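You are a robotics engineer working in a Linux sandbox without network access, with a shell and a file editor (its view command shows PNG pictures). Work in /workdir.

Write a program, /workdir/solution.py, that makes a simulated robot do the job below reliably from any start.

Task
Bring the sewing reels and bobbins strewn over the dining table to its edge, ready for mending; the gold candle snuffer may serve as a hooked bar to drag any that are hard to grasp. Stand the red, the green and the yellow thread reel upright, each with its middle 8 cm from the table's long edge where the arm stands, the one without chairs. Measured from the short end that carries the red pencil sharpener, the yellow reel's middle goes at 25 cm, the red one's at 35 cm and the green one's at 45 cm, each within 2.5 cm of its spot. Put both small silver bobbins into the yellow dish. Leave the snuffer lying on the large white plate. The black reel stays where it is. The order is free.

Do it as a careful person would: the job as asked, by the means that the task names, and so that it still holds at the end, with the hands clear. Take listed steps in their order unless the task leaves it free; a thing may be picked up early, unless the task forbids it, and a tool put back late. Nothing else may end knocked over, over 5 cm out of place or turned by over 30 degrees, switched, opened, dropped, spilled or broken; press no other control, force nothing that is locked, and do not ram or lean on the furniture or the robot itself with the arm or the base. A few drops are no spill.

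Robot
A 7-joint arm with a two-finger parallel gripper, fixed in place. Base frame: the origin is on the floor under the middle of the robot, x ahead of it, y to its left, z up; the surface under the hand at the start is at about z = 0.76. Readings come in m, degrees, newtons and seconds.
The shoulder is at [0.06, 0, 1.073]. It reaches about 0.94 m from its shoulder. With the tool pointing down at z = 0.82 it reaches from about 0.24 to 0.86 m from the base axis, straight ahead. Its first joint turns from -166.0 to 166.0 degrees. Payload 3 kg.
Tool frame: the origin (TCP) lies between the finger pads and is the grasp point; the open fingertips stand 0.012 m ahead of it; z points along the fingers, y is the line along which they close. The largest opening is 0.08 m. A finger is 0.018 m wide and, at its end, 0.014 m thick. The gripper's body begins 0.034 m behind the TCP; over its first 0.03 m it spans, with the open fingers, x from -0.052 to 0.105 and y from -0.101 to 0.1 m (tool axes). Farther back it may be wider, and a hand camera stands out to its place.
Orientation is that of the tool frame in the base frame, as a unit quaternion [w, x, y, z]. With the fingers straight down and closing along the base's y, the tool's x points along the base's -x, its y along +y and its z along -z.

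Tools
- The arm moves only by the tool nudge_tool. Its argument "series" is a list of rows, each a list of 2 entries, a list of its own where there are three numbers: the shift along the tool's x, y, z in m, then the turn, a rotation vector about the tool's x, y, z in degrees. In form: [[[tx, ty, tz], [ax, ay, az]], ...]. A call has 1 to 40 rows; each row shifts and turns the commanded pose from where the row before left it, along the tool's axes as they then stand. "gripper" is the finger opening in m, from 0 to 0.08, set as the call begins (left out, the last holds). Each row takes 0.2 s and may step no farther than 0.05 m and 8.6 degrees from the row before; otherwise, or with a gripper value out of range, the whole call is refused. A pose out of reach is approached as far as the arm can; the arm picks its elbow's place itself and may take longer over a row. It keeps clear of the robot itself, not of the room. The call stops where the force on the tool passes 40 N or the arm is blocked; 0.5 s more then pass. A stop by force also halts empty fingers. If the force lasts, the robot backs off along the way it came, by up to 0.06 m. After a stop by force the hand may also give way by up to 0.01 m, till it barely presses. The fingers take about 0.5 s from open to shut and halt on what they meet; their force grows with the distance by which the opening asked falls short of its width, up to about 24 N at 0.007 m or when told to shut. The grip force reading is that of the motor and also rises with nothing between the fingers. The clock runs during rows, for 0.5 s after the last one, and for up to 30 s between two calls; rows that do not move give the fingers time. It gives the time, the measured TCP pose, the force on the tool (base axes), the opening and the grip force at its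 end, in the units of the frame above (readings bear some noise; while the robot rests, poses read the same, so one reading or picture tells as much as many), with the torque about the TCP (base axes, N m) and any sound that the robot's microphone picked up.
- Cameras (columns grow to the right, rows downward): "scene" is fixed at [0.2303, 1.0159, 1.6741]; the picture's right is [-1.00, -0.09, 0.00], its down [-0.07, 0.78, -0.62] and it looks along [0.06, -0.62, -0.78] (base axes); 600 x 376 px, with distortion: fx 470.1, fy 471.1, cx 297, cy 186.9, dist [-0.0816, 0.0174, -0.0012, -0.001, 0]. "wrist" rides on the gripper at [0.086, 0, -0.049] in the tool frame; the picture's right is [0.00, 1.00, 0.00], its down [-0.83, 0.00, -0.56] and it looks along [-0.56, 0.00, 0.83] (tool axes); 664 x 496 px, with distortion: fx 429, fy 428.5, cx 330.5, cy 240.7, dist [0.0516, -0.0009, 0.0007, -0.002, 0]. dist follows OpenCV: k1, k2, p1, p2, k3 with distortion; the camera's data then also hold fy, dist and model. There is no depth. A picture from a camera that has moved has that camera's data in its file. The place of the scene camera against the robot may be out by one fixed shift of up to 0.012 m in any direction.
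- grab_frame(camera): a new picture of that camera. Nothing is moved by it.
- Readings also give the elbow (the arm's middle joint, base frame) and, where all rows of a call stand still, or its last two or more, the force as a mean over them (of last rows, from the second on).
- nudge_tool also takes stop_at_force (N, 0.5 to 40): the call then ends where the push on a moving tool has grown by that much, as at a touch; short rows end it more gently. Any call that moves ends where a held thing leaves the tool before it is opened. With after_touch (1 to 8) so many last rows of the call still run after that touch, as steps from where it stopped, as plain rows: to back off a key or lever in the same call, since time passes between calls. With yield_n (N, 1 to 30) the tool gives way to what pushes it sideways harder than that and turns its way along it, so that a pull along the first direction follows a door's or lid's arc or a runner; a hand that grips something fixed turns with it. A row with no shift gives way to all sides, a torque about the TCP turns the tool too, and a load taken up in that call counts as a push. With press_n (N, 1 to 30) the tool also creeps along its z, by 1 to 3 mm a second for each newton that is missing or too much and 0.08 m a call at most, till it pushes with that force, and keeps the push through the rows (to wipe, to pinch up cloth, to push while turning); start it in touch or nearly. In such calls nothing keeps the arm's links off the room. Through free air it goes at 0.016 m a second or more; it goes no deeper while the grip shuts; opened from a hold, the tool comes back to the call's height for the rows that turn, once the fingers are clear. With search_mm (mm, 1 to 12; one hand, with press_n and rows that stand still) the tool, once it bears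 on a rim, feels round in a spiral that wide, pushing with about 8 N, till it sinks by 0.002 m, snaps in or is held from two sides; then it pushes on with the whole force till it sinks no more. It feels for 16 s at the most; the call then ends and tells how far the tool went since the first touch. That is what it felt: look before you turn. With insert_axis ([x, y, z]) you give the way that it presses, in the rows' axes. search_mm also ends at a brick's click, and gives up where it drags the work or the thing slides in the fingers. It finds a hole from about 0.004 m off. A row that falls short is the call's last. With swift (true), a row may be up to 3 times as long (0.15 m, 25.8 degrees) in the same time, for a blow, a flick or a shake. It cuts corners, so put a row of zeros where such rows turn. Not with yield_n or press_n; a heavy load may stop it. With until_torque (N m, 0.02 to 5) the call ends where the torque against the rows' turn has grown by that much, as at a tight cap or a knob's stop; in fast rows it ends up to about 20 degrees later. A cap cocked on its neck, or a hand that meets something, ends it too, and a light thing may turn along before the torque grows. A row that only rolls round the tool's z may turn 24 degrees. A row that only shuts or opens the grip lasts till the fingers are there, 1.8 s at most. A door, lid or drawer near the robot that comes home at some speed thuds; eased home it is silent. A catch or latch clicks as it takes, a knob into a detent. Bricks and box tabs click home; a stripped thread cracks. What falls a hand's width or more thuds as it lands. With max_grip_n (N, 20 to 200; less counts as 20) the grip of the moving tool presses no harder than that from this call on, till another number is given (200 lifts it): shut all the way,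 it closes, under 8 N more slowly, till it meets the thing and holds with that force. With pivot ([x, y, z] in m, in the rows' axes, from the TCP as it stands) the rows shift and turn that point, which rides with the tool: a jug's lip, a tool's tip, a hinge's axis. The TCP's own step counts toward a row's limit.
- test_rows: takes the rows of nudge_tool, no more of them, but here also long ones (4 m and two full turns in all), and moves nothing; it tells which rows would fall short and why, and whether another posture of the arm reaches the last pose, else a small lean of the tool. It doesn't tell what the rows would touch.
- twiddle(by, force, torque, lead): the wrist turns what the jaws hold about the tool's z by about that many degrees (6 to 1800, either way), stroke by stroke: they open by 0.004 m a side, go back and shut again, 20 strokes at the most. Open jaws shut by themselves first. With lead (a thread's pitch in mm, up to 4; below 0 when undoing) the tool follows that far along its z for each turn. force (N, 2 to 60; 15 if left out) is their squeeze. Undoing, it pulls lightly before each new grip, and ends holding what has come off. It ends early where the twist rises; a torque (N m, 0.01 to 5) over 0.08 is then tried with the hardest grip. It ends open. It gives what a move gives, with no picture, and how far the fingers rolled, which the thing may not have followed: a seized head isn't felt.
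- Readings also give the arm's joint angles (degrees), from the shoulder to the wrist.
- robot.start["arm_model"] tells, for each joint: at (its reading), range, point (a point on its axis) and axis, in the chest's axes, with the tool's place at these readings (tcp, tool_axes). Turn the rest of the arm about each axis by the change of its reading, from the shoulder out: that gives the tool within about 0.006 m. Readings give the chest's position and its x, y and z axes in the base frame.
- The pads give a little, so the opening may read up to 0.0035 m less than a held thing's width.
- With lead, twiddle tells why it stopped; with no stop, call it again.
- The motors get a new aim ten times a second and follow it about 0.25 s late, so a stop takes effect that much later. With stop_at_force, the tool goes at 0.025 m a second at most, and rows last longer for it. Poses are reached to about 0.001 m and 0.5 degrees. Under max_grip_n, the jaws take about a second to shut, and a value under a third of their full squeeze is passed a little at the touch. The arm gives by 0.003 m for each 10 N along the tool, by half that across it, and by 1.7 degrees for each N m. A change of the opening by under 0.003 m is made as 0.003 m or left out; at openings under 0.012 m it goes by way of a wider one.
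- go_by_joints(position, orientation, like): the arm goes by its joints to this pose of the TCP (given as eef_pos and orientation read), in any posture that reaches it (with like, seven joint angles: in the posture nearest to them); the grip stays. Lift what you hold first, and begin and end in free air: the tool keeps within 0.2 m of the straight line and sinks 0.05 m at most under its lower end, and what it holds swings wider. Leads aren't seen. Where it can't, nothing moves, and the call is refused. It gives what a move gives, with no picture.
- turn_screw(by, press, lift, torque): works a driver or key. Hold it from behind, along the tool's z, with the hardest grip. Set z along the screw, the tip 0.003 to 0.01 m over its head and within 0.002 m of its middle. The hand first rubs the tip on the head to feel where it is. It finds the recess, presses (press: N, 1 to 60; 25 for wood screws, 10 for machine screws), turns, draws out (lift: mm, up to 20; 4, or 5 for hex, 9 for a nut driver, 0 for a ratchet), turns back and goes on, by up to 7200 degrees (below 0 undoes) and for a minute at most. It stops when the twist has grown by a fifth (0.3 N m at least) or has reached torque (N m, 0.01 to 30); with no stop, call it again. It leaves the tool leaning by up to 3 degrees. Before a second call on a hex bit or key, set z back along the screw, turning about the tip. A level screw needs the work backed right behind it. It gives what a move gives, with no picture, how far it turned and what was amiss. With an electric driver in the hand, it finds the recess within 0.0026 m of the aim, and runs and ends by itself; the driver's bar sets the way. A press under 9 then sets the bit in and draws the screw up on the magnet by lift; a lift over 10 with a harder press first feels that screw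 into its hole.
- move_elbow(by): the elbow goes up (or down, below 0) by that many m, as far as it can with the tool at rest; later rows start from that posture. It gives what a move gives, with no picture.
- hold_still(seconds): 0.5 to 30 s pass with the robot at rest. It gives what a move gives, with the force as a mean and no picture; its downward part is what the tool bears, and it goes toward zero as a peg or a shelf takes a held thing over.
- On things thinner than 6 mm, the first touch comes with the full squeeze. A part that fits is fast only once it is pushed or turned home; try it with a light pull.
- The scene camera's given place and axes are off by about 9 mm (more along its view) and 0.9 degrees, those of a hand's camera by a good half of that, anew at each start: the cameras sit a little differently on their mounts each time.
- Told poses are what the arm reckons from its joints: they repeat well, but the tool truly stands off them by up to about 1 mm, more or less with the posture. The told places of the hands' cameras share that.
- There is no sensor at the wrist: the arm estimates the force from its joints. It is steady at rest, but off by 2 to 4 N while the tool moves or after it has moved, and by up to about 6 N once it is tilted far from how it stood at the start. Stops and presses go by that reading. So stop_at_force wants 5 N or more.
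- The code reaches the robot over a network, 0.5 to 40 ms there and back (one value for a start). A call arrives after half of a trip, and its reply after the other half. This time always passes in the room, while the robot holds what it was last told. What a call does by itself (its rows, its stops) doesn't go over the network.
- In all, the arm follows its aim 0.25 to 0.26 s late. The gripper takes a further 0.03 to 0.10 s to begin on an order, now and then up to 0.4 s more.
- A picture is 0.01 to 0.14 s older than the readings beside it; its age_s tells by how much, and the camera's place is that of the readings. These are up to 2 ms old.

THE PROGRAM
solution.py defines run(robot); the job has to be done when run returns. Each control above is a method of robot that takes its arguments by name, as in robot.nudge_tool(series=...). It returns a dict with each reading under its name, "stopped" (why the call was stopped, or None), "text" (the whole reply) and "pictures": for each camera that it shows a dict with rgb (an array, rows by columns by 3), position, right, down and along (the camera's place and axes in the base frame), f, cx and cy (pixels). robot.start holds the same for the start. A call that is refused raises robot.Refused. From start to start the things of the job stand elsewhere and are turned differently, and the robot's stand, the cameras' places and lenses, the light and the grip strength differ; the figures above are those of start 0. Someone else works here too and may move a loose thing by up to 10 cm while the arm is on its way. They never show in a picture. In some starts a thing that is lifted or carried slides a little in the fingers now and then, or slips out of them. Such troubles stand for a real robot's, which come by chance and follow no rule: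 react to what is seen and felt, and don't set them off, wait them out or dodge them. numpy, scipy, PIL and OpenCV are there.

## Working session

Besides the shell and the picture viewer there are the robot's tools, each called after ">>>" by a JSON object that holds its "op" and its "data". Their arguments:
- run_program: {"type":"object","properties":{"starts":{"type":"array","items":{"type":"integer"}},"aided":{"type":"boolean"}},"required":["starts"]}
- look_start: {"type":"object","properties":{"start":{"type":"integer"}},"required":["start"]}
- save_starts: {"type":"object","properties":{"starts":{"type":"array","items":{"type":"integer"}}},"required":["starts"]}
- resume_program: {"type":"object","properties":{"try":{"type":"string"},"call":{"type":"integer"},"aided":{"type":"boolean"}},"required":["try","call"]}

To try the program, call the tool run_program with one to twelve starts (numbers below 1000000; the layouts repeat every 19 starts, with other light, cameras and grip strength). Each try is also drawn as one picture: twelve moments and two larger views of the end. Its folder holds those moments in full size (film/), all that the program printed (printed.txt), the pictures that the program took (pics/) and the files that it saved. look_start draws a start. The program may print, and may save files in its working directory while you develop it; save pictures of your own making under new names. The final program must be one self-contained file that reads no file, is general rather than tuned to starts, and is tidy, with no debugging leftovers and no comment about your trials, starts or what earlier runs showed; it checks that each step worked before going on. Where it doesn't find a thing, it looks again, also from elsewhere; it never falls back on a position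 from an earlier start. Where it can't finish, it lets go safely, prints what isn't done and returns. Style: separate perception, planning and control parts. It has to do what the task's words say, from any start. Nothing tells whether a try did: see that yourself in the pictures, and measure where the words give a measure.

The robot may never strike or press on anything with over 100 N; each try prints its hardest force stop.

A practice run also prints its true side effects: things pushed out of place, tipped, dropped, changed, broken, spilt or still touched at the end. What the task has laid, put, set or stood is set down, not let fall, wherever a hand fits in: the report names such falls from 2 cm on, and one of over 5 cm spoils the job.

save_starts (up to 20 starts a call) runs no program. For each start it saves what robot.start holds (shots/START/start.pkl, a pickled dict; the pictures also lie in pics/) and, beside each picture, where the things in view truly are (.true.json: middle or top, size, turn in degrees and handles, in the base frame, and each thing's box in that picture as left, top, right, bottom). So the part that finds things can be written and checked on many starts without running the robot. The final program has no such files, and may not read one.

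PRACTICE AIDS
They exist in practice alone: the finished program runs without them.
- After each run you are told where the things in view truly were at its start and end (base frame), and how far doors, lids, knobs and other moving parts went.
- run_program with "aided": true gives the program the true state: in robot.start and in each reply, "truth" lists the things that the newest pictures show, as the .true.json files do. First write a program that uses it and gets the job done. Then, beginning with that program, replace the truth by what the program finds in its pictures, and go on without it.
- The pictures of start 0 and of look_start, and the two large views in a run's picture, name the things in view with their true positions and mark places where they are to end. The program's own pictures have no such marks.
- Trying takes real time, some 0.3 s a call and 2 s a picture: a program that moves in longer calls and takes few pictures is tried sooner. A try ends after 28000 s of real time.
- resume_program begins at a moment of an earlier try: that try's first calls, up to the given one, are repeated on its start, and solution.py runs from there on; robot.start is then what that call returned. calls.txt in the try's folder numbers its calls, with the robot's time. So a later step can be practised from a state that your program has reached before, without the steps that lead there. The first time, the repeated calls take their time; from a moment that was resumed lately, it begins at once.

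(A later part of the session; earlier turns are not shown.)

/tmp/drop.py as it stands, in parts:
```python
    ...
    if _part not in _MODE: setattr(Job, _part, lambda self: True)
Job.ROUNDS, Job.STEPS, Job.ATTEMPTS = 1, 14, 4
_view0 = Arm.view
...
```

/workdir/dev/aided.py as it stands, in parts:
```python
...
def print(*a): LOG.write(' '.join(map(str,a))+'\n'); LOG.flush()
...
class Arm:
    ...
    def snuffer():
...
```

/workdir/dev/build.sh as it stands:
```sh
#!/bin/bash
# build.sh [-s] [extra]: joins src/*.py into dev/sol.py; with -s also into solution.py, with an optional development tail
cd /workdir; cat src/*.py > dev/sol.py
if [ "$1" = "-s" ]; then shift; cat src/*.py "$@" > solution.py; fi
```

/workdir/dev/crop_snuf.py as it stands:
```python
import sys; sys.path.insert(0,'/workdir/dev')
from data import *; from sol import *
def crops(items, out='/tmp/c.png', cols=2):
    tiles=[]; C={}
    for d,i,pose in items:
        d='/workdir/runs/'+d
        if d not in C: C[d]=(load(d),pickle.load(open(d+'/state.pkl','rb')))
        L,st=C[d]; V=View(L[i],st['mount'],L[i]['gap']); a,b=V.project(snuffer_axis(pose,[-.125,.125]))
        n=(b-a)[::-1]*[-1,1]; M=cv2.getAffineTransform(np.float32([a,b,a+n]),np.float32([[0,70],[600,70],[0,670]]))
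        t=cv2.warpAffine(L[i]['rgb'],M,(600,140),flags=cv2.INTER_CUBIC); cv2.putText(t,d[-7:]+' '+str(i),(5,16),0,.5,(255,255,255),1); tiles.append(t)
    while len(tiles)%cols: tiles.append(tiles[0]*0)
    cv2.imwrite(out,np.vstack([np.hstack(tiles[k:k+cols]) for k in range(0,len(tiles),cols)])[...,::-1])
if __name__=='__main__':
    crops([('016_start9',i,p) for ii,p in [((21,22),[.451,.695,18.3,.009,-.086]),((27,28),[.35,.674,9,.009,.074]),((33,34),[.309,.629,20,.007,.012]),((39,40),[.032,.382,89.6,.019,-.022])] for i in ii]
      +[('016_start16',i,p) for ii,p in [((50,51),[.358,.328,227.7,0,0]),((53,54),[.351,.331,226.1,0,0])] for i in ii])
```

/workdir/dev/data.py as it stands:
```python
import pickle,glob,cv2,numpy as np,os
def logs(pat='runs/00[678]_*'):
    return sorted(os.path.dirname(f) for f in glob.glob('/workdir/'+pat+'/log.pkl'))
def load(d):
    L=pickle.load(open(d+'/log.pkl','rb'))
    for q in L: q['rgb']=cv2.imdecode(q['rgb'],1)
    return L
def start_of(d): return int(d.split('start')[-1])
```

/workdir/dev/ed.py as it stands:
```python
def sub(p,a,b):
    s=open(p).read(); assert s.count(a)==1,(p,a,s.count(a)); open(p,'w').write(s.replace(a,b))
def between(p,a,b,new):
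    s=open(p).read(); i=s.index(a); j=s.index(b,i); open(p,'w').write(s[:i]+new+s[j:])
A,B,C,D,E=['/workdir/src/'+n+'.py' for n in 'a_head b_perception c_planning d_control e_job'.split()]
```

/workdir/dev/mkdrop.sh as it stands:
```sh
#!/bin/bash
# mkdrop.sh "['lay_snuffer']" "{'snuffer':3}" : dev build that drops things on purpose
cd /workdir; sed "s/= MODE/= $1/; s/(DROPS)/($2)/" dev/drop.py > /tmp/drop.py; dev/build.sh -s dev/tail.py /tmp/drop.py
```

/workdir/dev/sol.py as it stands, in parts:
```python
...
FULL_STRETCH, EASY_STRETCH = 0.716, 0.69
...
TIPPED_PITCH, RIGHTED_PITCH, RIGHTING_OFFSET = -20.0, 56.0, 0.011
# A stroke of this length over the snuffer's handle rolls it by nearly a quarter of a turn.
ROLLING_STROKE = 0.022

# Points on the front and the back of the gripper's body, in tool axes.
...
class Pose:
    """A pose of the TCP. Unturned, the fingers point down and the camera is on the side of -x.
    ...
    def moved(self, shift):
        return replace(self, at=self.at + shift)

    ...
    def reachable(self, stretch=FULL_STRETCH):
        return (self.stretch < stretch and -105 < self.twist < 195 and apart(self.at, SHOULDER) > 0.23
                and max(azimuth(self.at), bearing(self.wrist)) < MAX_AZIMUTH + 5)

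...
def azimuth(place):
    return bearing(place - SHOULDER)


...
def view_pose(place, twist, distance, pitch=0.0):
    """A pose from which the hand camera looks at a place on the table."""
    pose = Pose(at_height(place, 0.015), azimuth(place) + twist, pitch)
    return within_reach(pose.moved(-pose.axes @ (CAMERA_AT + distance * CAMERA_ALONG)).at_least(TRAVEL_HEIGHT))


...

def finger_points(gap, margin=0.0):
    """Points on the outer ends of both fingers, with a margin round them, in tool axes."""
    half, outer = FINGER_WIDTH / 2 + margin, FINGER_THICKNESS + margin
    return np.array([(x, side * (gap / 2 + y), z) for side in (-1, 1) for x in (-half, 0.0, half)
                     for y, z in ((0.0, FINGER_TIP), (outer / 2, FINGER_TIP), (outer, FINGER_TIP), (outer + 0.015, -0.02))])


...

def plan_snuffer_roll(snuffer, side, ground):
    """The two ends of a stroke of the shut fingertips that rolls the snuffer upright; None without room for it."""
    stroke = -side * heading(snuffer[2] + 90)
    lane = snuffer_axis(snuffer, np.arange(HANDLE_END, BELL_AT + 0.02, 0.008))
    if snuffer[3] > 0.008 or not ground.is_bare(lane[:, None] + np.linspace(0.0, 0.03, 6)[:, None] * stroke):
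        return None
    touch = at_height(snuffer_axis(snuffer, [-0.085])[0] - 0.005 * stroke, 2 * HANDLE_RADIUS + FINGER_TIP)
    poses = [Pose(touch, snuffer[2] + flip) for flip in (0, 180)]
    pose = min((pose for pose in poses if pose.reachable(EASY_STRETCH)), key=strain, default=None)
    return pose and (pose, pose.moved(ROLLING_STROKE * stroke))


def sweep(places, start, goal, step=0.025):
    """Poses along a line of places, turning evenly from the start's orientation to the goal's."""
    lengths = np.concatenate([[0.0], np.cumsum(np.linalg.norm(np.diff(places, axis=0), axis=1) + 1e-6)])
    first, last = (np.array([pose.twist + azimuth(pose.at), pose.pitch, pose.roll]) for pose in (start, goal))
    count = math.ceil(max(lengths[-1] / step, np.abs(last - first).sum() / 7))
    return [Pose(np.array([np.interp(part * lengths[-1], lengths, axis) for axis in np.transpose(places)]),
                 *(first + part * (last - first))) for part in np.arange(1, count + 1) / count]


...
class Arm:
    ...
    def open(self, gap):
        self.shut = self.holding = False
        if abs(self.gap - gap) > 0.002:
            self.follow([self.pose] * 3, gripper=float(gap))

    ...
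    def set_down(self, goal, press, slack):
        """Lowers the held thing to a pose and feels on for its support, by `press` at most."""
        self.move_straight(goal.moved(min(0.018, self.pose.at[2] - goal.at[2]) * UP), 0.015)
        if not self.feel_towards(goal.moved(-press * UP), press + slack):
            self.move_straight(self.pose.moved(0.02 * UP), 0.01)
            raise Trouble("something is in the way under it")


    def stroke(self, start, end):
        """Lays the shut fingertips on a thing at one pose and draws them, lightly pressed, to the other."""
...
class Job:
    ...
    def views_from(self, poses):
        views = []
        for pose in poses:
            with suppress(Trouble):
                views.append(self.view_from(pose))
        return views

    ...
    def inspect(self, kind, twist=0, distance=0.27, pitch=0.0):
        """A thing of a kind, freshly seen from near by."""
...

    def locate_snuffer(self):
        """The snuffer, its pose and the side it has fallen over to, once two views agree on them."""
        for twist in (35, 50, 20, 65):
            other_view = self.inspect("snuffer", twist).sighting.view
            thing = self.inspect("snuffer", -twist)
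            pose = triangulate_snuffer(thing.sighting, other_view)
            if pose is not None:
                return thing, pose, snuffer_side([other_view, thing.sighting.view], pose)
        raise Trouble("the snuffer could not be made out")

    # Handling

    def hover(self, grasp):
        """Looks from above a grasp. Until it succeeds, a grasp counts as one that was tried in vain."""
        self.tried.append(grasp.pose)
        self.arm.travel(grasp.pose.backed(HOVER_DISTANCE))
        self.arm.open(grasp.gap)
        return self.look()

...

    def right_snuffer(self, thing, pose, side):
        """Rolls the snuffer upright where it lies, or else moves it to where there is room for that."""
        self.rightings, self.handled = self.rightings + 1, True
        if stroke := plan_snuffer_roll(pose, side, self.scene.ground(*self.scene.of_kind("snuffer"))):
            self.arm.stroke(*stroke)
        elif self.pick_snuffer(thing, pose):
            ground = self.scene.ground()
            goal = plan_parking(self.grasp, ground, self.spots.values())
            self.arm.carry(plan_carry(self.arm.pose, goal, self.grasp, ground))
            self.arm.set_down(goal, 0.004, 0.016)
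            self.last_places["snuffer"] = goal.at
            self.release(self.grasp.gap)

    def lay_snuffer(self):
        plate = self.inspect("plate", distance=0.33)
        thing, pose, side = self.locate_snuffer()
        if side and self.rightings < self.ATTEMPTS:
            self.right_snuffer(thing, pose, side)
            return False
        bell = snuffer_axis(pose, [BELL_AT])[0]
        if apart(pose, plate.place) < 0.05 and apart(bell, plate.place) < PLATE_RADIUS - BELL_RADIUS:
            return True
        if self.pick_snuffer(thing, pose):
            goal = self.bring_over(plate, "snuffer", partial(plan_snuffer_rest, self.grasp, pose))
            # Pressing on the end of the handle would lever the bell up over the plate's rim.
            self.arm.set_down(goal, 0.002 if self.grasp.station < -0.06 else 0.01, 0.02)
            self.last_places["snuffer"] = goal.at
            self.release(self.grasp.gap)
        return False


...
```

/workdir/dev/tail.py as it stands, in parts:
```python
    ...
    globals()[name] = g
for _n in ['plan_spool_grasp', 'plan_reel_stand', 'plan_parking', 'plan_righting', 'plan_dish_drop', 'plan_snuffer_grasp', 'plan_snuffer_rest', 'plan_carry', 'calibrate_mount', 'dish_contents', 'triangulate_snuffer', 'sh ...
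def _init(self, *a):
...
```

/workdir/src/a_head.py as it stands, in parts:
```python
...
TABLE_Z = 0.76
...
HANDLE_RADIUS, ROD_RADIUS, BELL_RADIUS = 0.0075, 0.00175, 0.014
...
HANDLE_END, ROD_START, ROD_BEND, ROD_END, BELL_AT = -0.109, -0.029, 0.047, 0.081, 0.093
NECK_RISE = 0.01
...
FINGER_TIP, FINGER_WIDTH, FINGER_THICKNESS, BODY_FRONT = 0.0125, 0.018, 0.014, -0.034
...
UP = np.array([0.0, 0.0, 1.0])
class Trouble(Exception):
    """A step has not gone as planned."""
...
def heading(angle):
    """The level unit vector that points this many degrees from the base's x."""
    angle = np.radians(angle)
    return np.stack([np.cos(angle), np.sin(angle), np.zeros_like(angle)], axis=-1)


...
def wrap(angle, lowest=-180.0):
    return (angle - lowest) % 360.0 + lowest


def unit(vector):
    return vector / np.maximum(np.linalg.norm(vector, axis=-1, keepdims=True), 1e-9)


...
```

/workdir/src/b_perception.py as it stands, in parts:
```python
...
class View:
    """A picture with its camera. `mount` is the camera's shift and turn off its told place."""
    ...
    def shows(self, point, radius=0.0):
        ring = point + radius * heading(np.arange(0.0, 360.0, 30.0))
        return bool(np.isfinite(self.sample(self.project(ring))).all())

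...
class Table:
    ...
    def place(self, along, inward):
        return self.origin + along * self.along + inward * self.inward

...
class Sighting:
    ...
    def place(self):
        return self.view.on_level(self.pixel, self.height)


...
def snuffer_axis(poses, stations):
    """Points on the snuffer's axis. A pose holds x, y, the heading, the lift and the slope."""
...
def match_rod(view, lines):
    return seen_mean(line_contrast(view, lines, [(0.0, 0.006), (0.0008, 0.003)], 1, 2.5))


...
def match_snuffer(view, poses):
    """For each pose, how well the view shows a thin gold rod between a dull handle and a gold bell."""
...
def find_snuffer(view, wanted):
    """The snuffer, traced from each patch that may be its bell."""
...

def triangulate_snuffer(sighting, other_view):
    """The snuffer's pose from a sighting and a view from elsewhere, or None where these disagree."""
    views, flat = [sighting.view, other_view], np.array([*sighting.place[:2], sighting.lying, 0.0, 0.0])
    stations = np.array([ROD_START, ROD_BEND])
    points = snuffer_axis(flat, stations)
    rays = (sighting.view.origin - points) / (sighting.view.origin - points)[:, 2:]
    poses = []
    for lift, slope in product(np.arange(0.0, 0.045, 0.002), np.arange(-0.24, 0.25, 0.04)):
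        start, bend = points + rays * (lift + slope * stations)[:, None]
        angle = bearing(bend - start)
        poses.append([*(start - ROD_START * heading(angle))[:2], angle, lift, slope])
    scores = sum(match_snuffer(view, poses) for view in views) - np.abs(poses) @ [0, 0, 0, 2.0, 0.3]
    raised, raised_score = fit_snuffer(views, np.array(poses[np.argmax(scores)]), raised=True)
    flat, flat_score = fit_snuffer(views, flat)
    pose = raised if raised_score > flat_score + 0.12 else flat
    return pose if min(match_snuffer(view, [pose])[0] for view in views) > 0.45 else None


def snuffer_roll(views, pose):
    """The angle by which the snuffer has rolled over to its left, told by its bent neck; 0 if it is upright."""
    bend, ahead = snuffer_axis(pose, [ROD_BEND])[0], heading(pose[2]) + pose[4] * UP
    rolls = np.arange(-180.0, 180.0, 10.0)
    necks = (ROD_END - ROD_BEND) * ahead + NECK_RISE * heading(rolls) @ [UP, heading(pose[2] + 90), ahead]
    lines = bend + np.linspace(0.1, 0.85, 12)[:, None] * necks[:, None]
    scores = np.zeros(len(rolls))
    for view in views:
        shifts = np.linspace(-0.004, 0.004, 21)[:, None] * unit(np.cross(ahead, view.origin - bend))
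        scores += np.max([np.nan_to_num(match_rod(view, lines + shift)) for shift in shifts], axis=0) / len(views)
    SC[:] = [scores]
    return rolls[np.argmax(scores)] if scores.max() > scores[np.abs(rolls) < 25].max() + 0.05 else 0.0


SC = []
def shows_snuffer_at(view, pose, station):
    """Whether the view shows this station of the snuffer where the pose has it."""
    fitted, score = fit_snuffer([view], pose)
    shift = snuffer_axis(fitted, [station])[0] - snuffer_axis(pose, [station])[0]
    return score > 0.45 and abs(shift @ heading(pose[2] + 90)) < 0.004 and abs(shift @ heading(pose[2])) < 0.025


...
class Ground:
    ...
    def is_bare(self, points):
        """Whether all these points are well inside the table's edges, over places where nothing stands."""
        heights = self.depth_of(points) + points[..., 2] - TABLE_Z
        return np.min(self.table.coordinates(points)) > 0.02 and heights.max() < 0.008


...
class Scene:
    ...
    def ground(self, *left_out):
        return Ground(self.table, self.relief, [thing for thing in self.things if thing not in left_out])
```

```bash
cd /workdir && cat > /tmp/e.py <<'EOF'
import sys; sys.path.insert(0,'dev')
from ed import *
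between(B,"def snuffer_roll","def shows_snuffer_at",'''def snuffer_roll(views, pose):
    """The likeliest angle by which the snuffer may have rolled over to its left, told by its bent neck.

    Also returns by how much better that fits the views than lying upright does.
    """
    bend, ahead = snuffer_axis(pose, [ROD_BEND])[0], heading(pose[2]) + pose[4] * UP
    rolls = np.arange(-180.0, 180.0, 10.0)
    necks = (ROD_END - ROD_BEND) * ahead + NECK_RISE * heading(rolls) @ [UP, heading(pose[2] + 90), ahead]
    lines = bend + np.linspace(0.1, 0.85, 12)[:, None] * necks[:, None]
    scores = np.zeros(len(rolls))
    for view in views:
        shifts = np.linspace(-0.004, 0.004, 21)[:, None] * unit(np.cross(ahead, view.origin - bend))
        scores += np.max([np.nan_to_num(match_rod(view, lines + shift)) for shift in shifts], axis=0) / len(views)
    best = np.argmax(np.where(np.abs(rolls) > 55, scores, -1))
    return rolls[best], scores[best] - scores[np.abs(rolls) < 25].max()


''')
sub(C,'''# A stroke of this length over the snuffer's handle rolls it by nearly a quarter of a turn.
ROLLING_STROKE = 0.022
''','')
sub(C,'''def finger_points(''','''def neck_poses(snuffer):
    """Views across the snuffer's neck, from the side and from above."""
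    bend = snuffer_axis(snuffer, [ROD_BEND])[0]
    twist = wrap(2 * (snuffer[2] + 90 - azimuth(bend))) / 2
    return [view_pose(bend, twist, 0.3, pitch) for pitch in (-15, 30)]


def finger_points(''')
between(C,"def plan_snuffer_roll","def sweep",'''def plan_snuffer_roll(snuffer, roll, ground):
    """The two ends of a stroke of the shut fingertips that rolls the snuffer upright; None without room for it."""
    stroke = -2 * HANDLE_RADIUS * math.radians(np.clip(roll, -150, 150)) * heading(snuffer[2] + 90)
    lane = snuffer_axis(snuffer, np.arange(HANDLE_END, BELL_AT + 0.02, 0.008))
    propped = lane[0, 2] > TABLE_Z + 2 * HANDLE_RADIUS
    if propped or not ground.is_bare(lane[:, None] + np.linspace(0.0, 0.03, 6)[:, None] * unit(stroke)):
        return None
    touch = snuffer_axis(snuffer, [-0.085])[0] - stroke / 4 + (HANDLE_RADIUS + FINGER_TIP) * UP
    poses = [Pose(touch, snuffer[2] + flip) for flip in (0, 180)]
    pose = min((pose for pose in poses if pose.reachable(EASY_STRETCH)), key=strain, default=None)
    return pose and (pose, pose.moved(stroke))


''')
between(E,"    def locate_snuffer","    # Handling",'''    def locate_snuffer(self):
        """The snuffer, its pose and the angle by which it has rolled over, once the views agree on them."""
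        for twist in (35, 50, 20, 65):
            views = [self.inspect("snuffer", twist).sighting.view]
            thing = self.inspect("snuffer", -twist)
            pose = triangulate_snuffer(thing.sighting, views[0])
            if pose is not None:
                views.append(thing.sighting.view)
                roll, evidence = snuffer_roll(views, pose)
                if evidence > -0.1:
                    roll, evidence = snuffer_roll(views + self.views_from(neck_poses(pose)), pose)
                return thing, pose, roll if evidence > 0.07 else 0.0
        raise Trouble("the snuffer could not be made out")

''')
sub(E,"def right_snuffer(self, thing, pose, side)","def right_snuffer(self, thing, pose, roll)")
sub(E,"plan_snuffer_roll(pose, side,","plan_snuffer_roll(pose, roll,")
sub(E,'''        thing, pose, side = self.locate_snuffer()
        if side and self.rightings < self.ATTEMPTS:
            self.right_snuffer(thing, pose, side)''','''        thing, pose, roll = self.locate_snuffer()
        if roll and self.rightings < self.ATTEMPTS:
            self.right_snuffer(thing, pose, roll)''')
sub(D,'''under it")


''','''under it")

''')
sub('dev/tail.py',"'snuffer_side'","'snuffer_roll'")
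sub('dev/drop.py',"1, 14, 4","1, 14, 6")
EOF
python3 /tmp/e.py; dev/mkdrop.sh "['lay_snuffer']" "{'snuffer':3}"
cat > dev/shows.sh <<'EOF'
#!/bin/bash
# shows.sh <run prefix> : snuffer events
for d in /workdir/runs/$1*; do echo $d; sed -n '/triangulate/,$p' $d/dbg.txt | grep "TRUTH\|_roll\|TROUBLE\|parking\|False\|triangulate_snuffer None\|Error" | grep -v "slipped.*_dropping'\]" | sed 's/TRUTH.*\(cand[^ ]* [^ ]* [^ ]*\).*/TRUTH \1/' | cut -c1-${2:-80}; done
EOF
chmod +x dev/shows.sh
```

```text
(no output)
```

>>> {"op": "run_program", "data": {"starts": [9,16,12], "aided": true}}

```text
start 9: the program ran to its end; ended at 284 s after 189 calls; force stops 0; side effects: none; picture: runs/017_start9/film.png
truly, at the start (base frame, m): reel of thread middle [0.42, 0.256, 0.78], turned 115.0 degrees; front of the dining table top [0.019, 0.394, 0.76], turned -7.0 degrees; reel of thread middle [0.275, 0.461, 0.78], turned -167.0 degrees; reel of thread middle [0.438, 0.393, 0.78], turned -168.0 degrees; bobbin middle [0.378, 0.361, 0.766], turned 6.0 degrees; sweet dish middle [0.287, 0.301, 0.778], turned 45.0 degrees; bobbin middle [0.689, 0.321, 0.766], turned 32.0 degrees; candle snuffer middle [0.525, 0.749, 0.774], turned 7.0 degrees; side plate middle [0.032, 0.406, 0.77], turned -162.0 degrees
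truly, at the end (base frame, m): reel of thread middle [0.42, 0.256, 0.78], turned 115.0 degrees; front of the dining table top [0.019, 0.394, 0.76], turned -7.0 degrees; reel of thread middle [0.275, 0.461, 0.78], turned -167.0 degrees; reel of thread middle [0.438, 0.393, 0.78], turned -168.0 degrees; bobbin middle [0.378, 0.361, 0.766], turned 6.0 degrees; sweet dish middle [0.287, 0.301, 0.778], turned 45.0 degrees; bobbin middle [0.689, 0.321, 0.766], turned 32.0 degrees; candle snuffer middle [0.032, 0.378, 0.791], turned 90.0 degrees; side plate middle [0.032, 0.406, 0.77], turned -162.0 degrees; calculator equals key middle [-0.036, 0.599, 0.776], slid to -0.0 (shut 0.0, open 0.002); tv remote two key middle [0.066, 0.597, 0.778], slid to -0.0 (shut 0.0, open 0.002); tv remote one key middle [0.054, 0.6, 0.778], slid to -0.0 (shut 0.0, open 0.002); tv remote three key middle [0.079, 0.593, 0.778], slid to -0.0 (shut 0.0, open 0.002); calculator back key middle [-0.064, 0.602, 0.776], slid to -0.0 (shut 0.0, open 0.002); calculator zero key middle [-0.092, 0.605, 0.776], slid to -0.0 (shut 0.0, open 0.002); calculator plus key middle [-0.033, 0.626, 0.776], slid to -0.0 (shut 0.0, open 0.002)
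truly, parts that move: tv remote three key slides from 0 (shut) to 2 (open) mm: -0 at the start, -0 to -0 on the way, -0 at the end; tv remote two key slides from 0 (shut) to 2 (open) mm: -0 at the start, -0 to -0 on the way, -0 at the end; tv remote one key slides from 0 (shut) to 2 (open) mm: -0 at the start, -0 to -0 on the way, -0 at the end; calculator equals key slides from 0 (shut) to 2 (open) mm: -0 at the start, -0 to -0 on the way, -0 at the end; calculator back key slides from 0 (shut) to 2 (open) mm: -0 at the start, -0 to -0 on the way, -0 at the end; calculator zero key slides from 0 (shut) to 2 (open) mm: -0 at the start, -0 to -0 on the way, -0 at the end; calculator plus key slides from 0 (shut) to 2 (open) mm: -0 at the start, -0 to -0 on the way, -0 at the end; calculator clear key slides from 0 (shut) to 2 (open) mm: -0 at the start, -0 to -0 on the way, -0 at the end
Done: the reels stand on their spots, the bobbins are in the dish, the snuffer is on the plate.

start 16: the program ran to its end; ended at 434 s after 286 calls; force stops 0; side effects: none; picture: runs/017_start16/film.png
truly, at the start (base frame, m): reel of thread middle [0.512, 0.102, 0.78], turned 93.0 degrees; front of the dining table top [0.035, 0.578, 0.76], turned -44.0 degrees; reel of thread middle [0.206, 0.299, 0.78], turned 60.0 degrees; reel of thread middle [0.252, 0.402, 0.78], turned -152.0 degrees; bobbin middle [0.335, 0.448, 0.766], turned -99.0 degrees; sweet dish middle [0.173, 0.371, 0.778], turned 37.0 degrees; bobbin middle [0.617, 0.104, 0.766], turned -68.0 degrees; candle snuffer middle [0.6, 0.667, 0.774], turned 139.0 degrees; side plate middle [0.035, 0.588, 0.77], turned 54.0 degrees; sponge middle [0.534, 0.403, 0.776]; tin of shoe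 polish middle [0.62, 0.291, 0.768], turned -44.0 degrees; long lighter middle [0.43, 0.555, 0.77], turned 46.0 degrees; long lighter button middle [0.418, 0.542, 0.784], slid to -0.0 (shut 0.0, open 0.005); shoe brush middle [0.704, 0.377, 0.778], turned -34.0 degrees
truly, at the end (base frame, m): reel of thread middle [0.512, 0.102, 0.78], turned 93.0 degrees; front of the dining table top [0.035, 0.578, 0.76], turned -44.0 degrees; reel of thread middle [0.206, 0.299, 0.78], turned 60.0 degrees; reel of thread middle [0.252, 0.402, 0.78], turned -152.0 degrees; bobbin middle [0.335, 0.448, 0.766], turned -99.0 degrees; sweet dish middle [0.173, 0.371, 0.778], turned 37.0 degrees; bobbin middle [0.617, 0.104, 0.766], turned -68.0 degrees; candle snuffer middle [0.394, 0.622, 0.782], turned 172.0 degrees; side plate middle [0.035, 0.588, 0.77], turned 54.0 degrees; long lighter button middle [0.421, 0.541, 0.784], slid to -0.0 (shut 0.0, open 0.005); two rand coin middle [0.42, 0.678, 0.765], turned -34.0 degrees; five rand coin middle [0.448, 0.707, 0.765], turned -103.0 degrees; long lighter middle [0.434, 0.553, 0.77], turned 41.0 degrees; two rand coin middle [0.398, 0.7, 0.765], turned -40.0 degrees; one rand coin middle [0.426, 0.729, 0.765], turned -69.0 degrees; coin mat middle [0.401, 0.726, 0.762], turned -44.0 degrees
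truly, parts that move: long lighter button slides from 0 (shut) to 5 (open) mm: -0 at the start, -0 to -0 on the way, -0 at the end; tv remote three key slides from 0 (shut) to 2 (open) mm: -0 at the start, -0 to -0 on the way, -0 at the end; calculator equals key slides from 0 (shut) to 2 (open) mm: -0 at the start, -0 to -0 on the way, -0 at the end; calculator back key slides from 0 (shut) to 2 (open) mm: -0 at the start, -0 to -0 on the way, -0 at the end; tv remote one key slides from 0 (shut) to 2 (open) mm: -0 at the start, -0 to -0 on the way, -0 at the end; tv remote two key slides from 0 (shut) to 2 (open) mm: -0 at the start, -0 to -0 on the way, -0 at the end; calculator zero key slides from 0 (shut) to 2 (open) mm: -0 at the start, -0 to -0 on the way, -0 at the end; calculator clear key slides from 0 (shut) to 2 (open) mm: -0 at the start, -0 to -0 on the way, -0 at the end
Not done: the snuffer on the plate (it slipped out of the fingers)

start 12: the program ran to its end; ended at 267 s after 179 calls; force stops 0; side effects: none; picture: runs/017_start12/film.png
truly, at the start (base frame, m): reel of thread middle [0.481, 0.282, 0.78], turned -65.0 degrees; front of the dining table top [0.177, 0.612, 0.76], turned -45.0 degrees; reel of thread middle [0.446, 0.475, 0.78], turned -71.0 degrees; reel of thread middle [0.472, 0.402, 0.78], turned 157.0 degrees; bobbin middle [0.173, 0.598, 0.766], turned 53.0 degrees; sweet dish middle [0.356, 0.524, 0.778], turned 42.0 degrees; bobbin middle [0.646, 0.246, 0.766], turned -86.0 degrees; candle snuffer middle [0.597, 0.494, 0.774], turned -136.0 degrees; side plate middle [0.091, 0.754, 0.77], turned 31.0 degrees
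truly, at the end (base frame, m): reel of thread middle [0.481, 0.282, 0.78], turned -65.0 degrees; front of the dining table top [0.177, 0.612, 0.76], turned -45.0 degrees; reel of thread middle [0.441, 0.482, 0.78], turned -49.0 degrees; reel of thread middle [0.472, 0.401, 0.78], turned 156.0 degrees; bobbin middle [0.173, 0.598, 0.766], turned 53.0 degrees; sweet dish middle [0.356, 0.523, 0.778], turned 43.0 degrees; bobbin middle [0.646, 0.246, 0.766], turned -86.0 degrees; candle snuffer middle [0.115, 0.759, 0.791], turned -170.0 degrees; side plate middle [0.091, 0.754, 0.77], turned 31.0 degrees; calculator back key middle [0.243, 0.826, 0.776], slid to -0.0 (shut 0.0, open 0.002); calculator zero key middle [0.223, 0.846, 0.776], slid to -0.0 (shut 0.0, open 0.002); calculator equals key middle [0.262, 0.806, 0.776], slid to -0.0 (shut 0.0, open 0.002); calculator clear key middle [0.203, 0.866, 0.776], slid to -0.0 (shut 0.0, open 0.002); calculator three key middle [0.262, 0.845, 0.776], slid to -0.0 (shut 0.0, open 0.002); calculator two key middle [0.242, 0.865, 0.776], slid to -0.0 (shut 0.0, open 0.002); calculator plus key middle [0.281, 0.825, 0.776], slid to -0.0 (shut 0.0, open 0.002)
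truly, parts that move: long lighter button slides from 0 (shut) to 5 (open) mm: -0 at the start, -0 to -0 on the way, -0 at the end; tv remote three key slides from 0 (shut) to 2 (open) mm: -0 at the start, -0 to -0 on the way, -0 at the end; tv remote two key slides from 0 (shut) to 2 (open) mm: -0 at the start, -0 to -0 on the way, -0 at the end; calculator equals key slides from 0 (shut) to 2 (open) mm: -0 at the start, -0 to -0 on the way, -0 at the end; tv remote channel down key slides from 0 (shut) to 2 (open) mm: -0 at the start, -0 to -0 on the way, -0 at the end; calculator back key slides from 0 (shut) to 2 (open) mm: -0 at the start, -0 to -0 on the way, -0 at the end; calculator zero key slides from 0 (shut) to 2 (open) mm: -0 at the start, -0 to -0 on the way, -0 at the end; calculator plus key slides from 0 (shut) to 2 (open) mm: -0 at the start, -0 to -0 on the way, -0 at the end
Done: the reels stand on their spots, the bobbins are in the dish, the snuffer is on the plate.
```

```bash
cd /workdir && dev/shows.sh 017_start9 75 | sed 's/np.float64//g'; sed -n '/_grasp/,$p' runs/017_start16/dbg.txt | grep -v "plan_carry\| pic \|True\|_rest\|snuffer_roll\| table \|go_by_joints  z\|gap 0.03\|gap 0.019" | sed 's/TRUTH.*\(cand[^ ]* [^ ]* [^ ]*\).*/TRUTH \1/; s/  */ /g' | cut -c1-105 | head -64
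```

```text
/workdir/runs/017_start9
  72.6    snuffer_roll 120.0 0.041798075040181515 0.0s
  77.6    snuffer_roll 120.0 -0.010746916135152107 0.0s
  93.2 TRUTH cand[0.449, 0.694, 0.782]@18/4
 109.2    snuffer_roll 150.0 0.04413032904267311 0.0s
 115.0    snuffer_roll 80.0 0.004048353371520874 0.0s
 131.0 TRUTH cand[0.34, 0.68, 0.772]@20/141
 145.0    snuffer_roll 140.0 0.11008302122354496 0.0s
 151.2    snuffer_roll 140.0 0.1631305950383345 0.0s
 151.2    plan_snuffer_roll None 0.0s
 162.4    plan_parking Pose([0.197 0.488 0.775] yaw74 tw0 p0 r0 st0.428) 0.
 184.2    snuffer_roll 130.0 0.28684554590533173 0.0s
 190.0    snuffer_roll 130.0 0.3624920560978353 0.0s
 190.0    plan_snuffer_roll Pose([0.178 0.451 0.787] yaw74 tw-1 p0 r0 st0.3
 214.2    snuffer_roll -180.0 0.017062520918746715 0.0s
 221.7    snuffer_roll 60.0 -0.13887012586928904 0.0s
 236.3 TRUTH cand[0.215, 0.507, 0.774]@73/0
 248.6    snuffer_roll -180.0 -0.01569894701242447 0.0s
 256.0    snuffer_roll 60.0 -0.15075658851613605 0.0s
 284.4    snuffer_roll 140.0 -0.2305528915797671 0.0s
 67.7 plan_snuffer_grasp Grasp(Pose([0.55 0.705 0.782] yaw320 tw-95 p0 r-21 st0.713) gap0.019 s0.064) 0.2
 77.6 nudge_tool z0.7818 goal0.7817 gap 0.02 j3 -2.7
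 78.9 nudge_tool z0.7816 goal0.7817 gap 0.0028 j3 -2.8
 82.0 DROP snuffer [0.477 0.639 0.854]
 84.0 nudge_tool z0.8535 goal0.8537 gap 0.0 j3 4.5
 84.0 TRUTH cand[0.538, 0.622, 0.774]@153/0
 84.0 TROUBLE it slipped out of the fingers [0.4407, 0.6067, 0.8535] [53.5, 38.4, 4.5, 104.2, -0.4, 16.5,
 100.5 triangulate_snuffer [ 0.535 0.623 153.4 0. 0. ] 0.1s
 105.8 plan_snuffer_grasp Grasp(Pose([0.568 0.606 0.777] yaw333 tw-77 p-15 r-3 st0.690) gap0.031 s-0.040)
 117.0 nudge_tool z0.7770 goal0.7774 gap 0.0144 j3 -9.0
 120.2 DROP snuffer [0.469 0.604 0.862]
 122.4 nudge_tool z0.8618 goal0.8621 gap 0.0 j3 -9.0
 122.4 TRUTH cand[0.438, 0.623, 0.781]@165/3
 122.4 TROUBLE it slipped out of the fingers [0.4192, 0.6024, 0.8618] [69.3, 38.9, -9.0, 96.5, -15.3, 39.
 138.5 triangulate_snuffer [ 0.44 0.626 166.9 0. 0. ] 0.1s
 144.5 plan_snuffer_grasp Grasp(Pose([0.479 0.617 0.774] yaw347 tw-69 p0 r0 st0.663) gap0.031 s-0.040) 0.
 150.1 shows_snuffer_at False 0.0s
 162.9 triangulate_snuffer [ 0.439 0.626 166.9 0. 0. ] 0.1s
 168.9 plan_snuffer_grasp Grasp(Pose([0.478 0.617 0.774] yaw167 tw111 p0 r0 st0.663) gap0.031 s-0.040) 0.
 176.2 shows_snuffer_at False 0.0s
 191.0 triangulate_snuffer [ 0.439 0.626 166.9 0. 0. ] 0.1s
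 197.0 plan_snuffer_grasp Grasp(Pose([0.493 0.613 0.774] yaw347 tw-68 p0 r0 st0.668) gap0.031 s-0.055) 0.
 202.4 shows_snuffer_at False 0.0s
 215.3 triangulate_snuffer [ 0.44 0.625 166.9 0. 0. ] 0.1s
 221.3 plan_snuffer_grasp Grasp(Pose([0.494 0.613 0.774] yaw167 tw112 p0 r0 st0.669) gap0.031 s-0.055) 0.
 227.2 shows_snuffer_at False 0.0s
 240.5 triangulate_snuffer [ 0.44 0.625 167. 0. 0. ] 0.1s
 246.4 plan_snuffer_grasp Grasp(Pose([0.508 0.61 0.774] yaw347 tw-67 p0 r0 st0.675) gap0.031 s-0.070) 0.3
 252.0 shows_snuffer_at False 0.0s
 264.5 triangulate_snuffer [ 0.439 0.626 167. 0. 0. ] 0.1s
 270.5 plan_snuffer_grasp Grasp(Pose([0.507 0.61 0.774] yaw167 tw113 p0 r0 st0.674) gap0.031 s-0.070) 0.3
 276.1 shows_snuffer_at False 0.0s
 289.7 triangulate_snuffer [ 0.44 0.626 166.9 0. 0. ] 0.1s
 295.6 plan_snuffer_grasp Grasp(Pose([0.45 0.623 0.774] yaw347 tw-71 p0 r0 st0.653) gap0.019 s-0.010) 0.3
 305.2 nudge_tool z0.7739 goal0.7740 gap 0.02 j3 -0.3
 306.5 nudge_tool z0.7739 goal0.7740 gap 0.0024 j3 -0.3
 308.9 DROP snuffer [0.402 0.62 0.83 ]
 311.1 nudge_tool z0.8295 goal0.8296 gap 0.0 j3 1.3
 311.1 TRUTH cand[0.394, 0.622, 0.782]@172/4
 311.1 TROUBLE it slipped out of the fingers [0.3544, 0.6166, 0.8295] [63.5, 41.1, 1.3, 95.3, -2.5, 43.4,
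 326.2 triangulate_snuffer [ 0.395 0.625 173.5 0. 0. ] 0.1s
 333.1 plan_snuffer_grasp Grasp(Pose([0.45 0.619 0.774] yaw354 tw-64 p0 r0 st0.650) gap0.031 s-0.055) 0.3
 338.3 shows_snuffer_at False 0.0s
 350.6 triangulate_snuffer [ 0.396 0.625 173.2 0. 0. ] 0.1s
 356.8 plan_snuffer_grasp Grasp(Pose([0.451 0.618 0.774] yaw173 tw116 p0 r0 st0.649) gap0.031 s-0.055) 0.
 362.5 shows_snuffer_at False 0.0s
 374.6 triangulate_snuffer [ 0.394 0.625 173.5 0. 0. ] 0.1s
 380.8 plan_snuffer_grasp Grasp(Pose([0.464 0.617 0.774] yaw354 tw-63 p0 r0 st0.656) gap0.031 s-0.070) 0.
 386.0 shows_snuffer_at False 0.0s
 398.4 triangulate_snuffer [ 0.394 0.625 173.3 0. 0. ] 0.1s
 404.6 plan_snuffer_grasp Grasp(Pose([0.434 0.621 0.774] yaw353 tw-66 p0 r0 st0.643) gap0.031 s-0.040) 0.
 409.8 shows_snuffer_at False 0.0s
 420.8 triangulate_snuffer [ 0.394 0.625 173.2 0. 0. ] 0.1s
 426.9 plan_snuffer_grasp Grasp(Pose([0.463 0.617 0.774] yaw173 tw116 p0 r0 st0.655) gap0.031 s-0.070) 0.
 432.8 shows_snuffer_at False 0.0s
 434.4 end dish[0.172 0.372]/2.5 bobbin[0.335 0.447]/2.5 red[0.205 0.299]/2.5 green[0.252 0.401]/2.5 plat
```

```bash
cd /workdir && cat > /tmp/e.py <<'EOF'
import sys; sys.path.insert(0,'dev')
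from ed import *
sub(B,'''def triangulate_snuffer(sighting, other_view):
    """The snuffer's pose from a sighting and a view from elsewhere, or None where these disagree."""
    views, flat = [sighting.view, other_view], np.array([*sighting.place[:2], sighting.lying, 0.0, 0.0])
''','''def triangulate_snuffer(sighting, views):
    """The snuffer's pose from a sighting in one of several views, or None where no two of them agree."""
    flat = np.array([*sighting.place[:2], sighting.lying, 0.0, 0.0])
''')
sub(B,"raised_score > flat_score + 0.12","raised_score > flat_score + 0.24 / len(views)")
sub(B,"if min(match_snuffer(view, [pose])[0] for view in views) > 0.45","if sorted(match_snuffer(view, [pose])[0] for view in views)[-2] > 0.45")
between(E,"    def locate_snuffer","    # Handling",'''    def locate_snuffer(self):
        """The snuffer, its pose and the angle by which it has rolled over, once the views agree on them."""
        for twist in (35, 50, 20, 65):
            first_view = self.inspect("snuffer", twist).sighting.view
            thing = self.inspect("snuffer", -twist)
            views = [first_view, thing.sighting.view]
            pose = triangulate_snuffer(thing.sighting, views)
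            if pose is not None and snuffer_roll(views, pose)[1] > -0.1:
                views += self.views_from(neck_poses(pose))
                pose = triangulate_snuffer(thing.sighting, views)
            if pose is not None:
                roll, evidence = snuffer_roll(views, pose)
                return thing, pose, roll if evidence > 0.07 else 0.0
        raise Trouble("the snuffer could not be made out")

''')
EOF
python3 /tmp/e.py; dev/build.sh
cat > dev/t_roll.py <<'EOF'
import sys,re; sys.path.insert(0,'/workdir/dev')
from data import *; import sol; from sol import *
np.set_printoptions(suppress=True,precision=3)
for d in logs(sys.argv[1]):
    L=load(d); st=pickle.load(open(d+'/state.pkl','rb'))
    for i in range(15,len(L)):
        if all('locate_snuffer/views_from' in L[k]['tag'] for k in (i-1,i)):
            V=[View(L[k],st['mount'],L[k]['gap']) for k in range(i-3,min(i+2,len(L)))]
            s=max(find_snuffer(V[1],lambda p:True),key=lambda s:s.score); p=triangulate_snuffer(s,V[:4])
            print(d[-11:],i,p,np.array(snuffer_roll(V[:4],p)),np.array([match_snuffer(v,[p])[0] for v in V]),shows_snuffer_at(V[-1],p,-.05))
EOF
python3 dev/t_roll.py 'runs/017_*'
```

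```text
017_start12 23 [   0.48     0.545 -107.113    0.004   -0.03 ] [-60.      0.007] [0.851 0.818 0.753 0.775 0.858] True
017_start12 31 [  0.41    0.557 -85.707   0.003   0.   ] [-90.     0.32] [0.842 0.742 0.521 0.808 0.884] True
017_start12 39 [  0.324   0.617 215.1     0.      0.   ] [-90.      0.092] [0.799 0.841 0.646 0.809 0.   ] False
017_start12 56 [   0.113    0.759 -169.959    0.018   -0.036] [-110.      -0.044] [0.86  0.871 0.847 0.942] True
017_start16 17 [  0.599   0.668 140.6     0.      0.   ] [-100.      -0.006] [0.708 0.816 0.8   0.    0.826] True
017_start16 25 [  0.537   0.622 154.3     0.      0.   ] [-100.     -0.01] [0.793 0.8   0.827 0.869 0.805] True
017_start16 33 [  0.437   0.622 164.79    0.007  -0.07 ] [-120.      -0.024] [0.787 0.78  0.787 0.848 0.782] True
017_start16 39 [  0.439   0.621 163.509   0.007  -0.11 ] [-120.      -0.043] [0.826 0.782 0.79  0.839 0.435] True
017_start16 46 [  0.438   0.622 163.524   0.007  -0.104] [-120.      -0.041] [0.821 0.8   0.762 0.841 0.76 ] True
017_start16 52 [  0.44    0.622 164.784   0.006  -0.076] [-120.      -0.037] [0.824 0.797 0.761 0.836 0.668] True
017_start16 58 [  0.438   0.622 163.894   0.006  -0.09 ] [-120.      -0.036] [0.842 0.793 0.77  0.825 0.82 ] True
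017_start16 64 [  0.439   0.621 164.189   0.007  -0.094] [-120.      -0.039] [0.829 0.771 0.769 0.833 0.614] True
017_start16 70 [  0.439   0.622 163.309   0.006  -0.114] [-120.      -0.061] [0.823 0.781 0.779 0.839 0.702] True
017_start16 78 [  0.394   0.621 170.559   0.007  -0.096] [-120.     -0.06] [0.851 0.821 0.795 0.795 0.803] True
017_start16 84 [  0.392   0.621 170.546   0.008  -0.086] [-120.      -0.052] [0.814 0.817 0.824 0.807 0.608] True
017_start16 90 [  0.392   0.621 170.56    0.008  -0.086] [-120.      -0.057] [0.824 0.811 0.82  0.789 0.346] True
017_start16 96 [  0.392   0.621 170.97    0.008  -0.08 ] [-120.     -0.05] [0.821 0.817 0.824 0.808 0.779] True
017_start16 102 [  0.392   0.621 170.848   0.008  -0.078] [-120.      -0.055] [0.828 0.816 0.821 0.793 0.542] True
/017_start9 18 [0.525 0.75  6.3   0.    0.   ] [120.     -0.006] [0.815 0.815 0.822 0.797 0.819] True
/017_start9 26 [ 0.449  0.694 18.169  0.009 -0.084] [80.     0.009] [0.863 0.876 0.833 0.821 0.876] True
/017_start9 34 [ 0.339  0.676 19.094  0.008  0.064] [140.      0.198] [0.807 0.811 0.746 0.819 0.828] True
/017_start9 42 [ 0.209  0.529 74.309  0.003 -0.012] [130.     0.38] [0.865 0.874 0.813 0.788 0.021] False
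/017_start9 47 [ 0.235  0.523 68.8    0.     0.   ] [60.    -0.118] [0.851 0.853 0.821 0.77  0.845] True
/017_start9 55 [ 0.215  0.506 72.     0.     0.   ] [60.    -0.145] [0.839 0.87  0.829 0.743 0.85 ] True
```

```bash
cd /workdir; dev/mkdrop.sh "['gather_bobbins']" "{'bobbin':3}"; python3 -m pyflakes dev/sol.py 2>&1 | head
```

```text
python3.13: No module named pyflakes
```

>>> {"op": "run_program", "data": {"starts": [4,11,18], "aided": true}}

```text
start 4: the program ran to its end; ended at 179 s after 136 calls; force stops 0; side effects: none; picture: runs/018_start4/film.png
truly, at the start (base frame, m): reel of thread middle [0.478, 0.338, 0.78], turned 125.0 degrees; front of the dining table top [0.207, 0.533, 0.76], turned -49.0 degrees; reel of thread middle [0.415, 0.375, 0.78], turned 146.0 degrees; reel of thread middle [0.545, 0.188, 0.78], turned 26.0 degrees; bobbin middle [0.278, 0.322, 0.766], turned 42.0 degrees; sweet dish middle [0.388, 0.207, 0.778], turned -111.0 degrees; bobbin middle [0.503, 0.038, 0.766], turned -56.0 degrees; candle snuffer middle [0.714, 0.47, 0.774], turned -141.0 degrees; side plate middle [0.075, 0.643, 0.77], turned -29.0 degrees; tv remote three key middle [0.385, 0.641, 0.778], slid to -0.0 (shut 0.0, open 0.002); tv remote two key middle [0.378, 0.651, 0.778], slid to -0.0 (shut 0.0, open 0.002)
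truly, at the end (base frame, m): reel of thread middle [0.478, 0.338, 0.78], turned 125.0 degrees; reel of thread middle [0.415, 0.375, 0.78], turned 146.0 degrees; reel of thread middle [0.545, 0.188, 0.78], turned 26.0 degrees; bobbin middle [0.381, 0.199, 0.77], turned 26.0 degrees; sweet dish middle [0.388, 0.208, 0.778], turned -110.0 degrees; bobbin middle [0.394, 0.216, 0.77], turned -55.0 degrees; candle snuffer middle [0.714, 0.47, 0.774], turned -141.0 degrees; side plate middle [0.075, 0.643, 0.77], turned -29.0 degrees; long lighter middle [0.599, 0.477, 0.77], turned 41.0 degrees; sponge middle [0.689, 0.317, 0.776]; long lighter button middle [0.586, 0.466, 0.784], slid to -0.0 (shut 0.0, open 0.005); tin of shoe polish middle [0.766, 0.199, 0.768], turned -49.0 degrees
truly, parts that move: tv remote three key slides from 0 (shut) to 2 (open) mm: -0 at the start, -0 to -0 on the way, -0 at the end; tv remote two key slides from 0 (shut) to 2 (open) mm: -0 at the start, -0 to -0 on the way, -0 at the end; long lighter button slides from 0 (shut) to 5 (open) mm: -0 at the start, -0 to -0 on the way, -0 at the end; tv remote one key slides from 0 (shut) to 2 (open) mm: -0 at the start, -0 to -0 on the way, -0 at the end; tv remote channel down key slides from 0 (shut) to 2 (open) mm: -0 at the start, -0 to -0 on the way, -0 at the end; calculator equals key slides from 0 (shut) to 2 (open) mm: -0 at the start, -0 to -0 on the way, -0 at the end; calculator back key slides from 0 (shut) to 2 (open) mm: -0 at the start, -0 to -0 on the way, -0 at the end; calculator zero key slides from 0 (shut) to 2 (open) mm: -0 at the start, -0 to -0 on the way, -0 at the end
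Done: the reels stand on their spots, the bobbins are in the dish, the snuffer is on the plate.

start 11: the program crashed; ended at 434 s after 296 calls; force stops 0; side effects: none; picture: runs/018_start11/film.png
truly, at the start (base frame, m): reel of thread middle [0.541, 0.071, 0.78], turned -74.0 degrees; front of the dining table top [0.198, 0.6, 0.76], turned -48.0 degrees; reel of thread middle [0.578, 0.169, 0.78], turned 49.0 degrees; reel of thread middle [0.506, 0.264, 0.78], turned 51.0 degrees; bobbin middle [0.412, 0.455, 0.766], turned -79.0 degrees; sweet dish middle [0.395, 0.33, 0.778], turned -160.0 degrees; bobbin middle [0.682, -0.042, 0.766], turned 115.0 degrees; candle snuffer middle [0.652, 0.496, 0.774], turned 42.0 degrees; side plate middle [0.168, 0.663, 0.77], turned -144.0 degrees; reel of thread middle [0.792, -0.036, 0.78], turned -48.0 degrees
truly, at the end (base frame, m): reel of thread middle [0.541, 0.071, 0.78], turned -74.0 degrees; front of the dining table top [0.198, 0.6, 0.76], turned -48.0 degrees; reel of thread middle [0.578, 0.169, 0.78], turned 49.0 degrees; reel of thread middle [0.506, 0.264, 0.78], turned 51.0 degrees; bobbin middle [0.397, 0.383, 0.766], turned -87.0 degrees; sweet dish middle [0.395, 0.329, 0.778], turned -160.0 degrees; bobbin middle [0.401, 0.336, 0.77], turned 155.0 degrees; candle snuffer middle [0.652, 0.496, 0.774], turned 42.0 degrees; side plate middle [0.168, 0.663, 0.77], turned -144.0 degrees; long lighter middle [0.589, 0.548, 0.77], turned 42.0 degrees; long lighter button middle [0.576, 0.536, 0.784], slid to -0.0 (shut 0.0, open 0.005); sponge middle [0.681, 0.388, 0.776]
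truly, parts that move: tv remote three key slides from 0 (shut) to 2 (open) mm: -0 at the start, -0 to -0 on the way, -0 at the end; calculator equals key slides from 0 (shut) to 2 (open) mm: -0 at the start, -0 to -0 on the way, -0 at the end; tv remote two key slides from 0 (shut) to 2 (open) mm: -0 at the start, -0 to -0 on the way, -0 at the end; tv remote one key slides from 0 (shut) to 2 (open) mm: -0 at the start, -0 to -0 on the way, -0 at the end; calculator back key slides from 0 (shut) to 2 (open) mm: -0 at the start, -0 to -0 on the way, -0 at the end; calculator zero key slides from 0 (shut) to 2 (open) mm: -0 at the start, -0 to -0 on the way, -0 at the end; calculator clear key slides from 0 (shut) to 2 (open) mm: -0 at the start, -0 to -0 on the way, -0 at the end; tv remote channel down key slides from 0 (shut) to 2 (open) mm: -0 at the start, -0 to -0 on the way, -0 at the end
Traceback (most recent call last):
  File "solution.py", line 1654, in run
    try: _run(robot)
         ~~~~^^^^^^^
  File "solution.py", line 1599, in run
    undone = job.do()
  File "solution.py", line 1321, in do
    reasons = {name: self.pursue(part) for name, part in parts.items()}
                     ~~~~~~~~~~~^^^^^^
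  File "solution.py", line 1331, in pursue
    if part():
       ~~~~^^
  File "solution.py", line 1534, in gather_bobbins
    self.pick_spool("bobbin", side * 0.004)
    ~~~~~~~~~~~~~~~^^^^^^^^^^^^^^^^^^^^^^^^
  File "solution.py", line 1488, in pick_spool
    thing = self.inspect(kind)
  File "solution.py", line 1437, in inspect
    thing = self.find(kind)
  File "solution.py", line 1425, in find
    self.look(pose)
    ~~~~~~~~~^^^^^^
  File "solution.py", line 1415, in look
    view = self.view_from(pose) if pose else self.arm.view(self.mount)
           ~~~~~~~~~~~~~~^^^^^^
  File "solution.py", line 1382, in view_from
    return self.arm.view(self.mount)
           ~~~~~~~~~~~~~^^^^^^^^^^^^
  File "solution.py", line 1690, in _limited
    if len(_PICS) > 110: raise RuntimeError('picture budget of the drop test used up')
                         ^^^^^^^^^^^^^^^^^^^^^^^^^^^^^^^^^^^^^^^^^^^^^^^^^^^^^^^^^^^^^
RuntimeError: picture budget of the drop test used up

start 18: the program ran to its end; ended at 171 s after 136 calls; force stops 0; side effects: none; picture: runs/018_start18/film.png
truly, at the start (base frame, m): reel of thread middle [0.461, 0.426, 0.78], turned -61.0 degrees; front of the dining table top [0.111, 0.614, 0.76], turned -41.0 degrees; reel of thread middle [0.573, 0.213, 0.78], turned 76.0 degrees; reel of thread middle [0.473, 0.355, 0.78], turned 71.0 degrees; bobbin middle [0.335, 0.572, 0.766], turned -63.0 degrees; sweet dish middle [0.238, 0.439, 0.778], turned -73.0 degrees; bobbin middle [0.495, 0.279, 0.766], turned 80.0 degrees; candle snuffer middle [0.59, 0.578, 0.774], turned 40.0 degrees; side plate middle [0.057, 0.689, 0.77], turned -104.0 degrees; tin of shoe polish middle [0.712, 0.362, 0.768], turned -41.0 degrees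; sponge middle [0.619, 0.469, 0.776]; reel of thread middle [0.785, 0.063, 0.78], turned -41.0 degrees
truly, at the end (base frame, m): reel of thread middle [0.461, 0.426, 0.78], turned -61.0 degrees; front of the dining table top [0.111, 0.614, 0.76], turned -41.0 degrees; reel of thread middle [0.573, 0.213, 0.78], turned 76.0 degrees; reel of thread middle [0.473, 0.355, 0.78], turned 71.0 degrees; bobbin middle [0.236, 0.451, 0.77], turned -149.0 degrees; sweet dish middle [0.236, 0.44, 0.778], turned -72.0 degrees; bobbin middle [0.238, 0.429, 0.77], turned 149.0 degrees; candle snuffer middle [0.59, 0.578, 0.774], turned 40.0 degrees; side plate middle [0.057, 0.689, 0.77], turned -104.0 degrees; long lighter middle [0.506, 0.614, 0.77], turned 49.0 degrees; long lighter button middle [0.495, 0.601, 0.784], slid to -0.0 (shut 0.0, open 0.005); tv remote three key middle [0.272, 0.745, 0.778], slid to -0.0 (shut 0.0, open 0.002); tv remote two key middle [0.264, 0.755, 0.778], slid to -0.0 (shut 0.0, open 0.002); tv remote one key middle [0.255, 0.765, 0.778], slid to -0.0 (shut 0.0, open 0.002); tv remote channel down key middle [0.28, 0.77, 0.779], slid to -0.0 (shut 0.0, open 0.002); tv remote middle [0.296, 0.784, 0.768], turned -49.0 degrees
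truly, parts that move: tv remote three key slides from 0 (shut) to 2 (open) mm: -0 at the start, -0 to -0 on the way, -0 at the end; tv remote two key slides from 0 (shut) to 2 (open) mm: -0 at the start, -0 to -0 on the way, -0 at the end; tv remote one key slides from 0 (shut) to 2 (open) mm: -0 at the start, -0 to -0 on the way, -0 at the end; calculator equals key slides from 0 (shut) to 2 (open) mm: -0 at the start, -0 to -0 on the way, -0 at the end; tv remote channel down key slides from 0 (shut) to 2 (open) mm: -0 at the start, -0 to -0 on the way, -0 at the end; calculator back key slides from 0 (shut) to 2 (open) mm: -0 at the start, -0 to -0 on the way, -0 at the end; calculator zero key slides from 0 (shut) to 2 (open) mm: -0 at the start, -0 to -0 on the way, -0 at the end; calculator clear key slides from 0 (shut) to 2 (open) mm: -0 at the start, -0 to -0 on the way, -0 at the end
Done: the reels stand on their spots, the bobbins are in the dish, the snuffer is on the plate.
```

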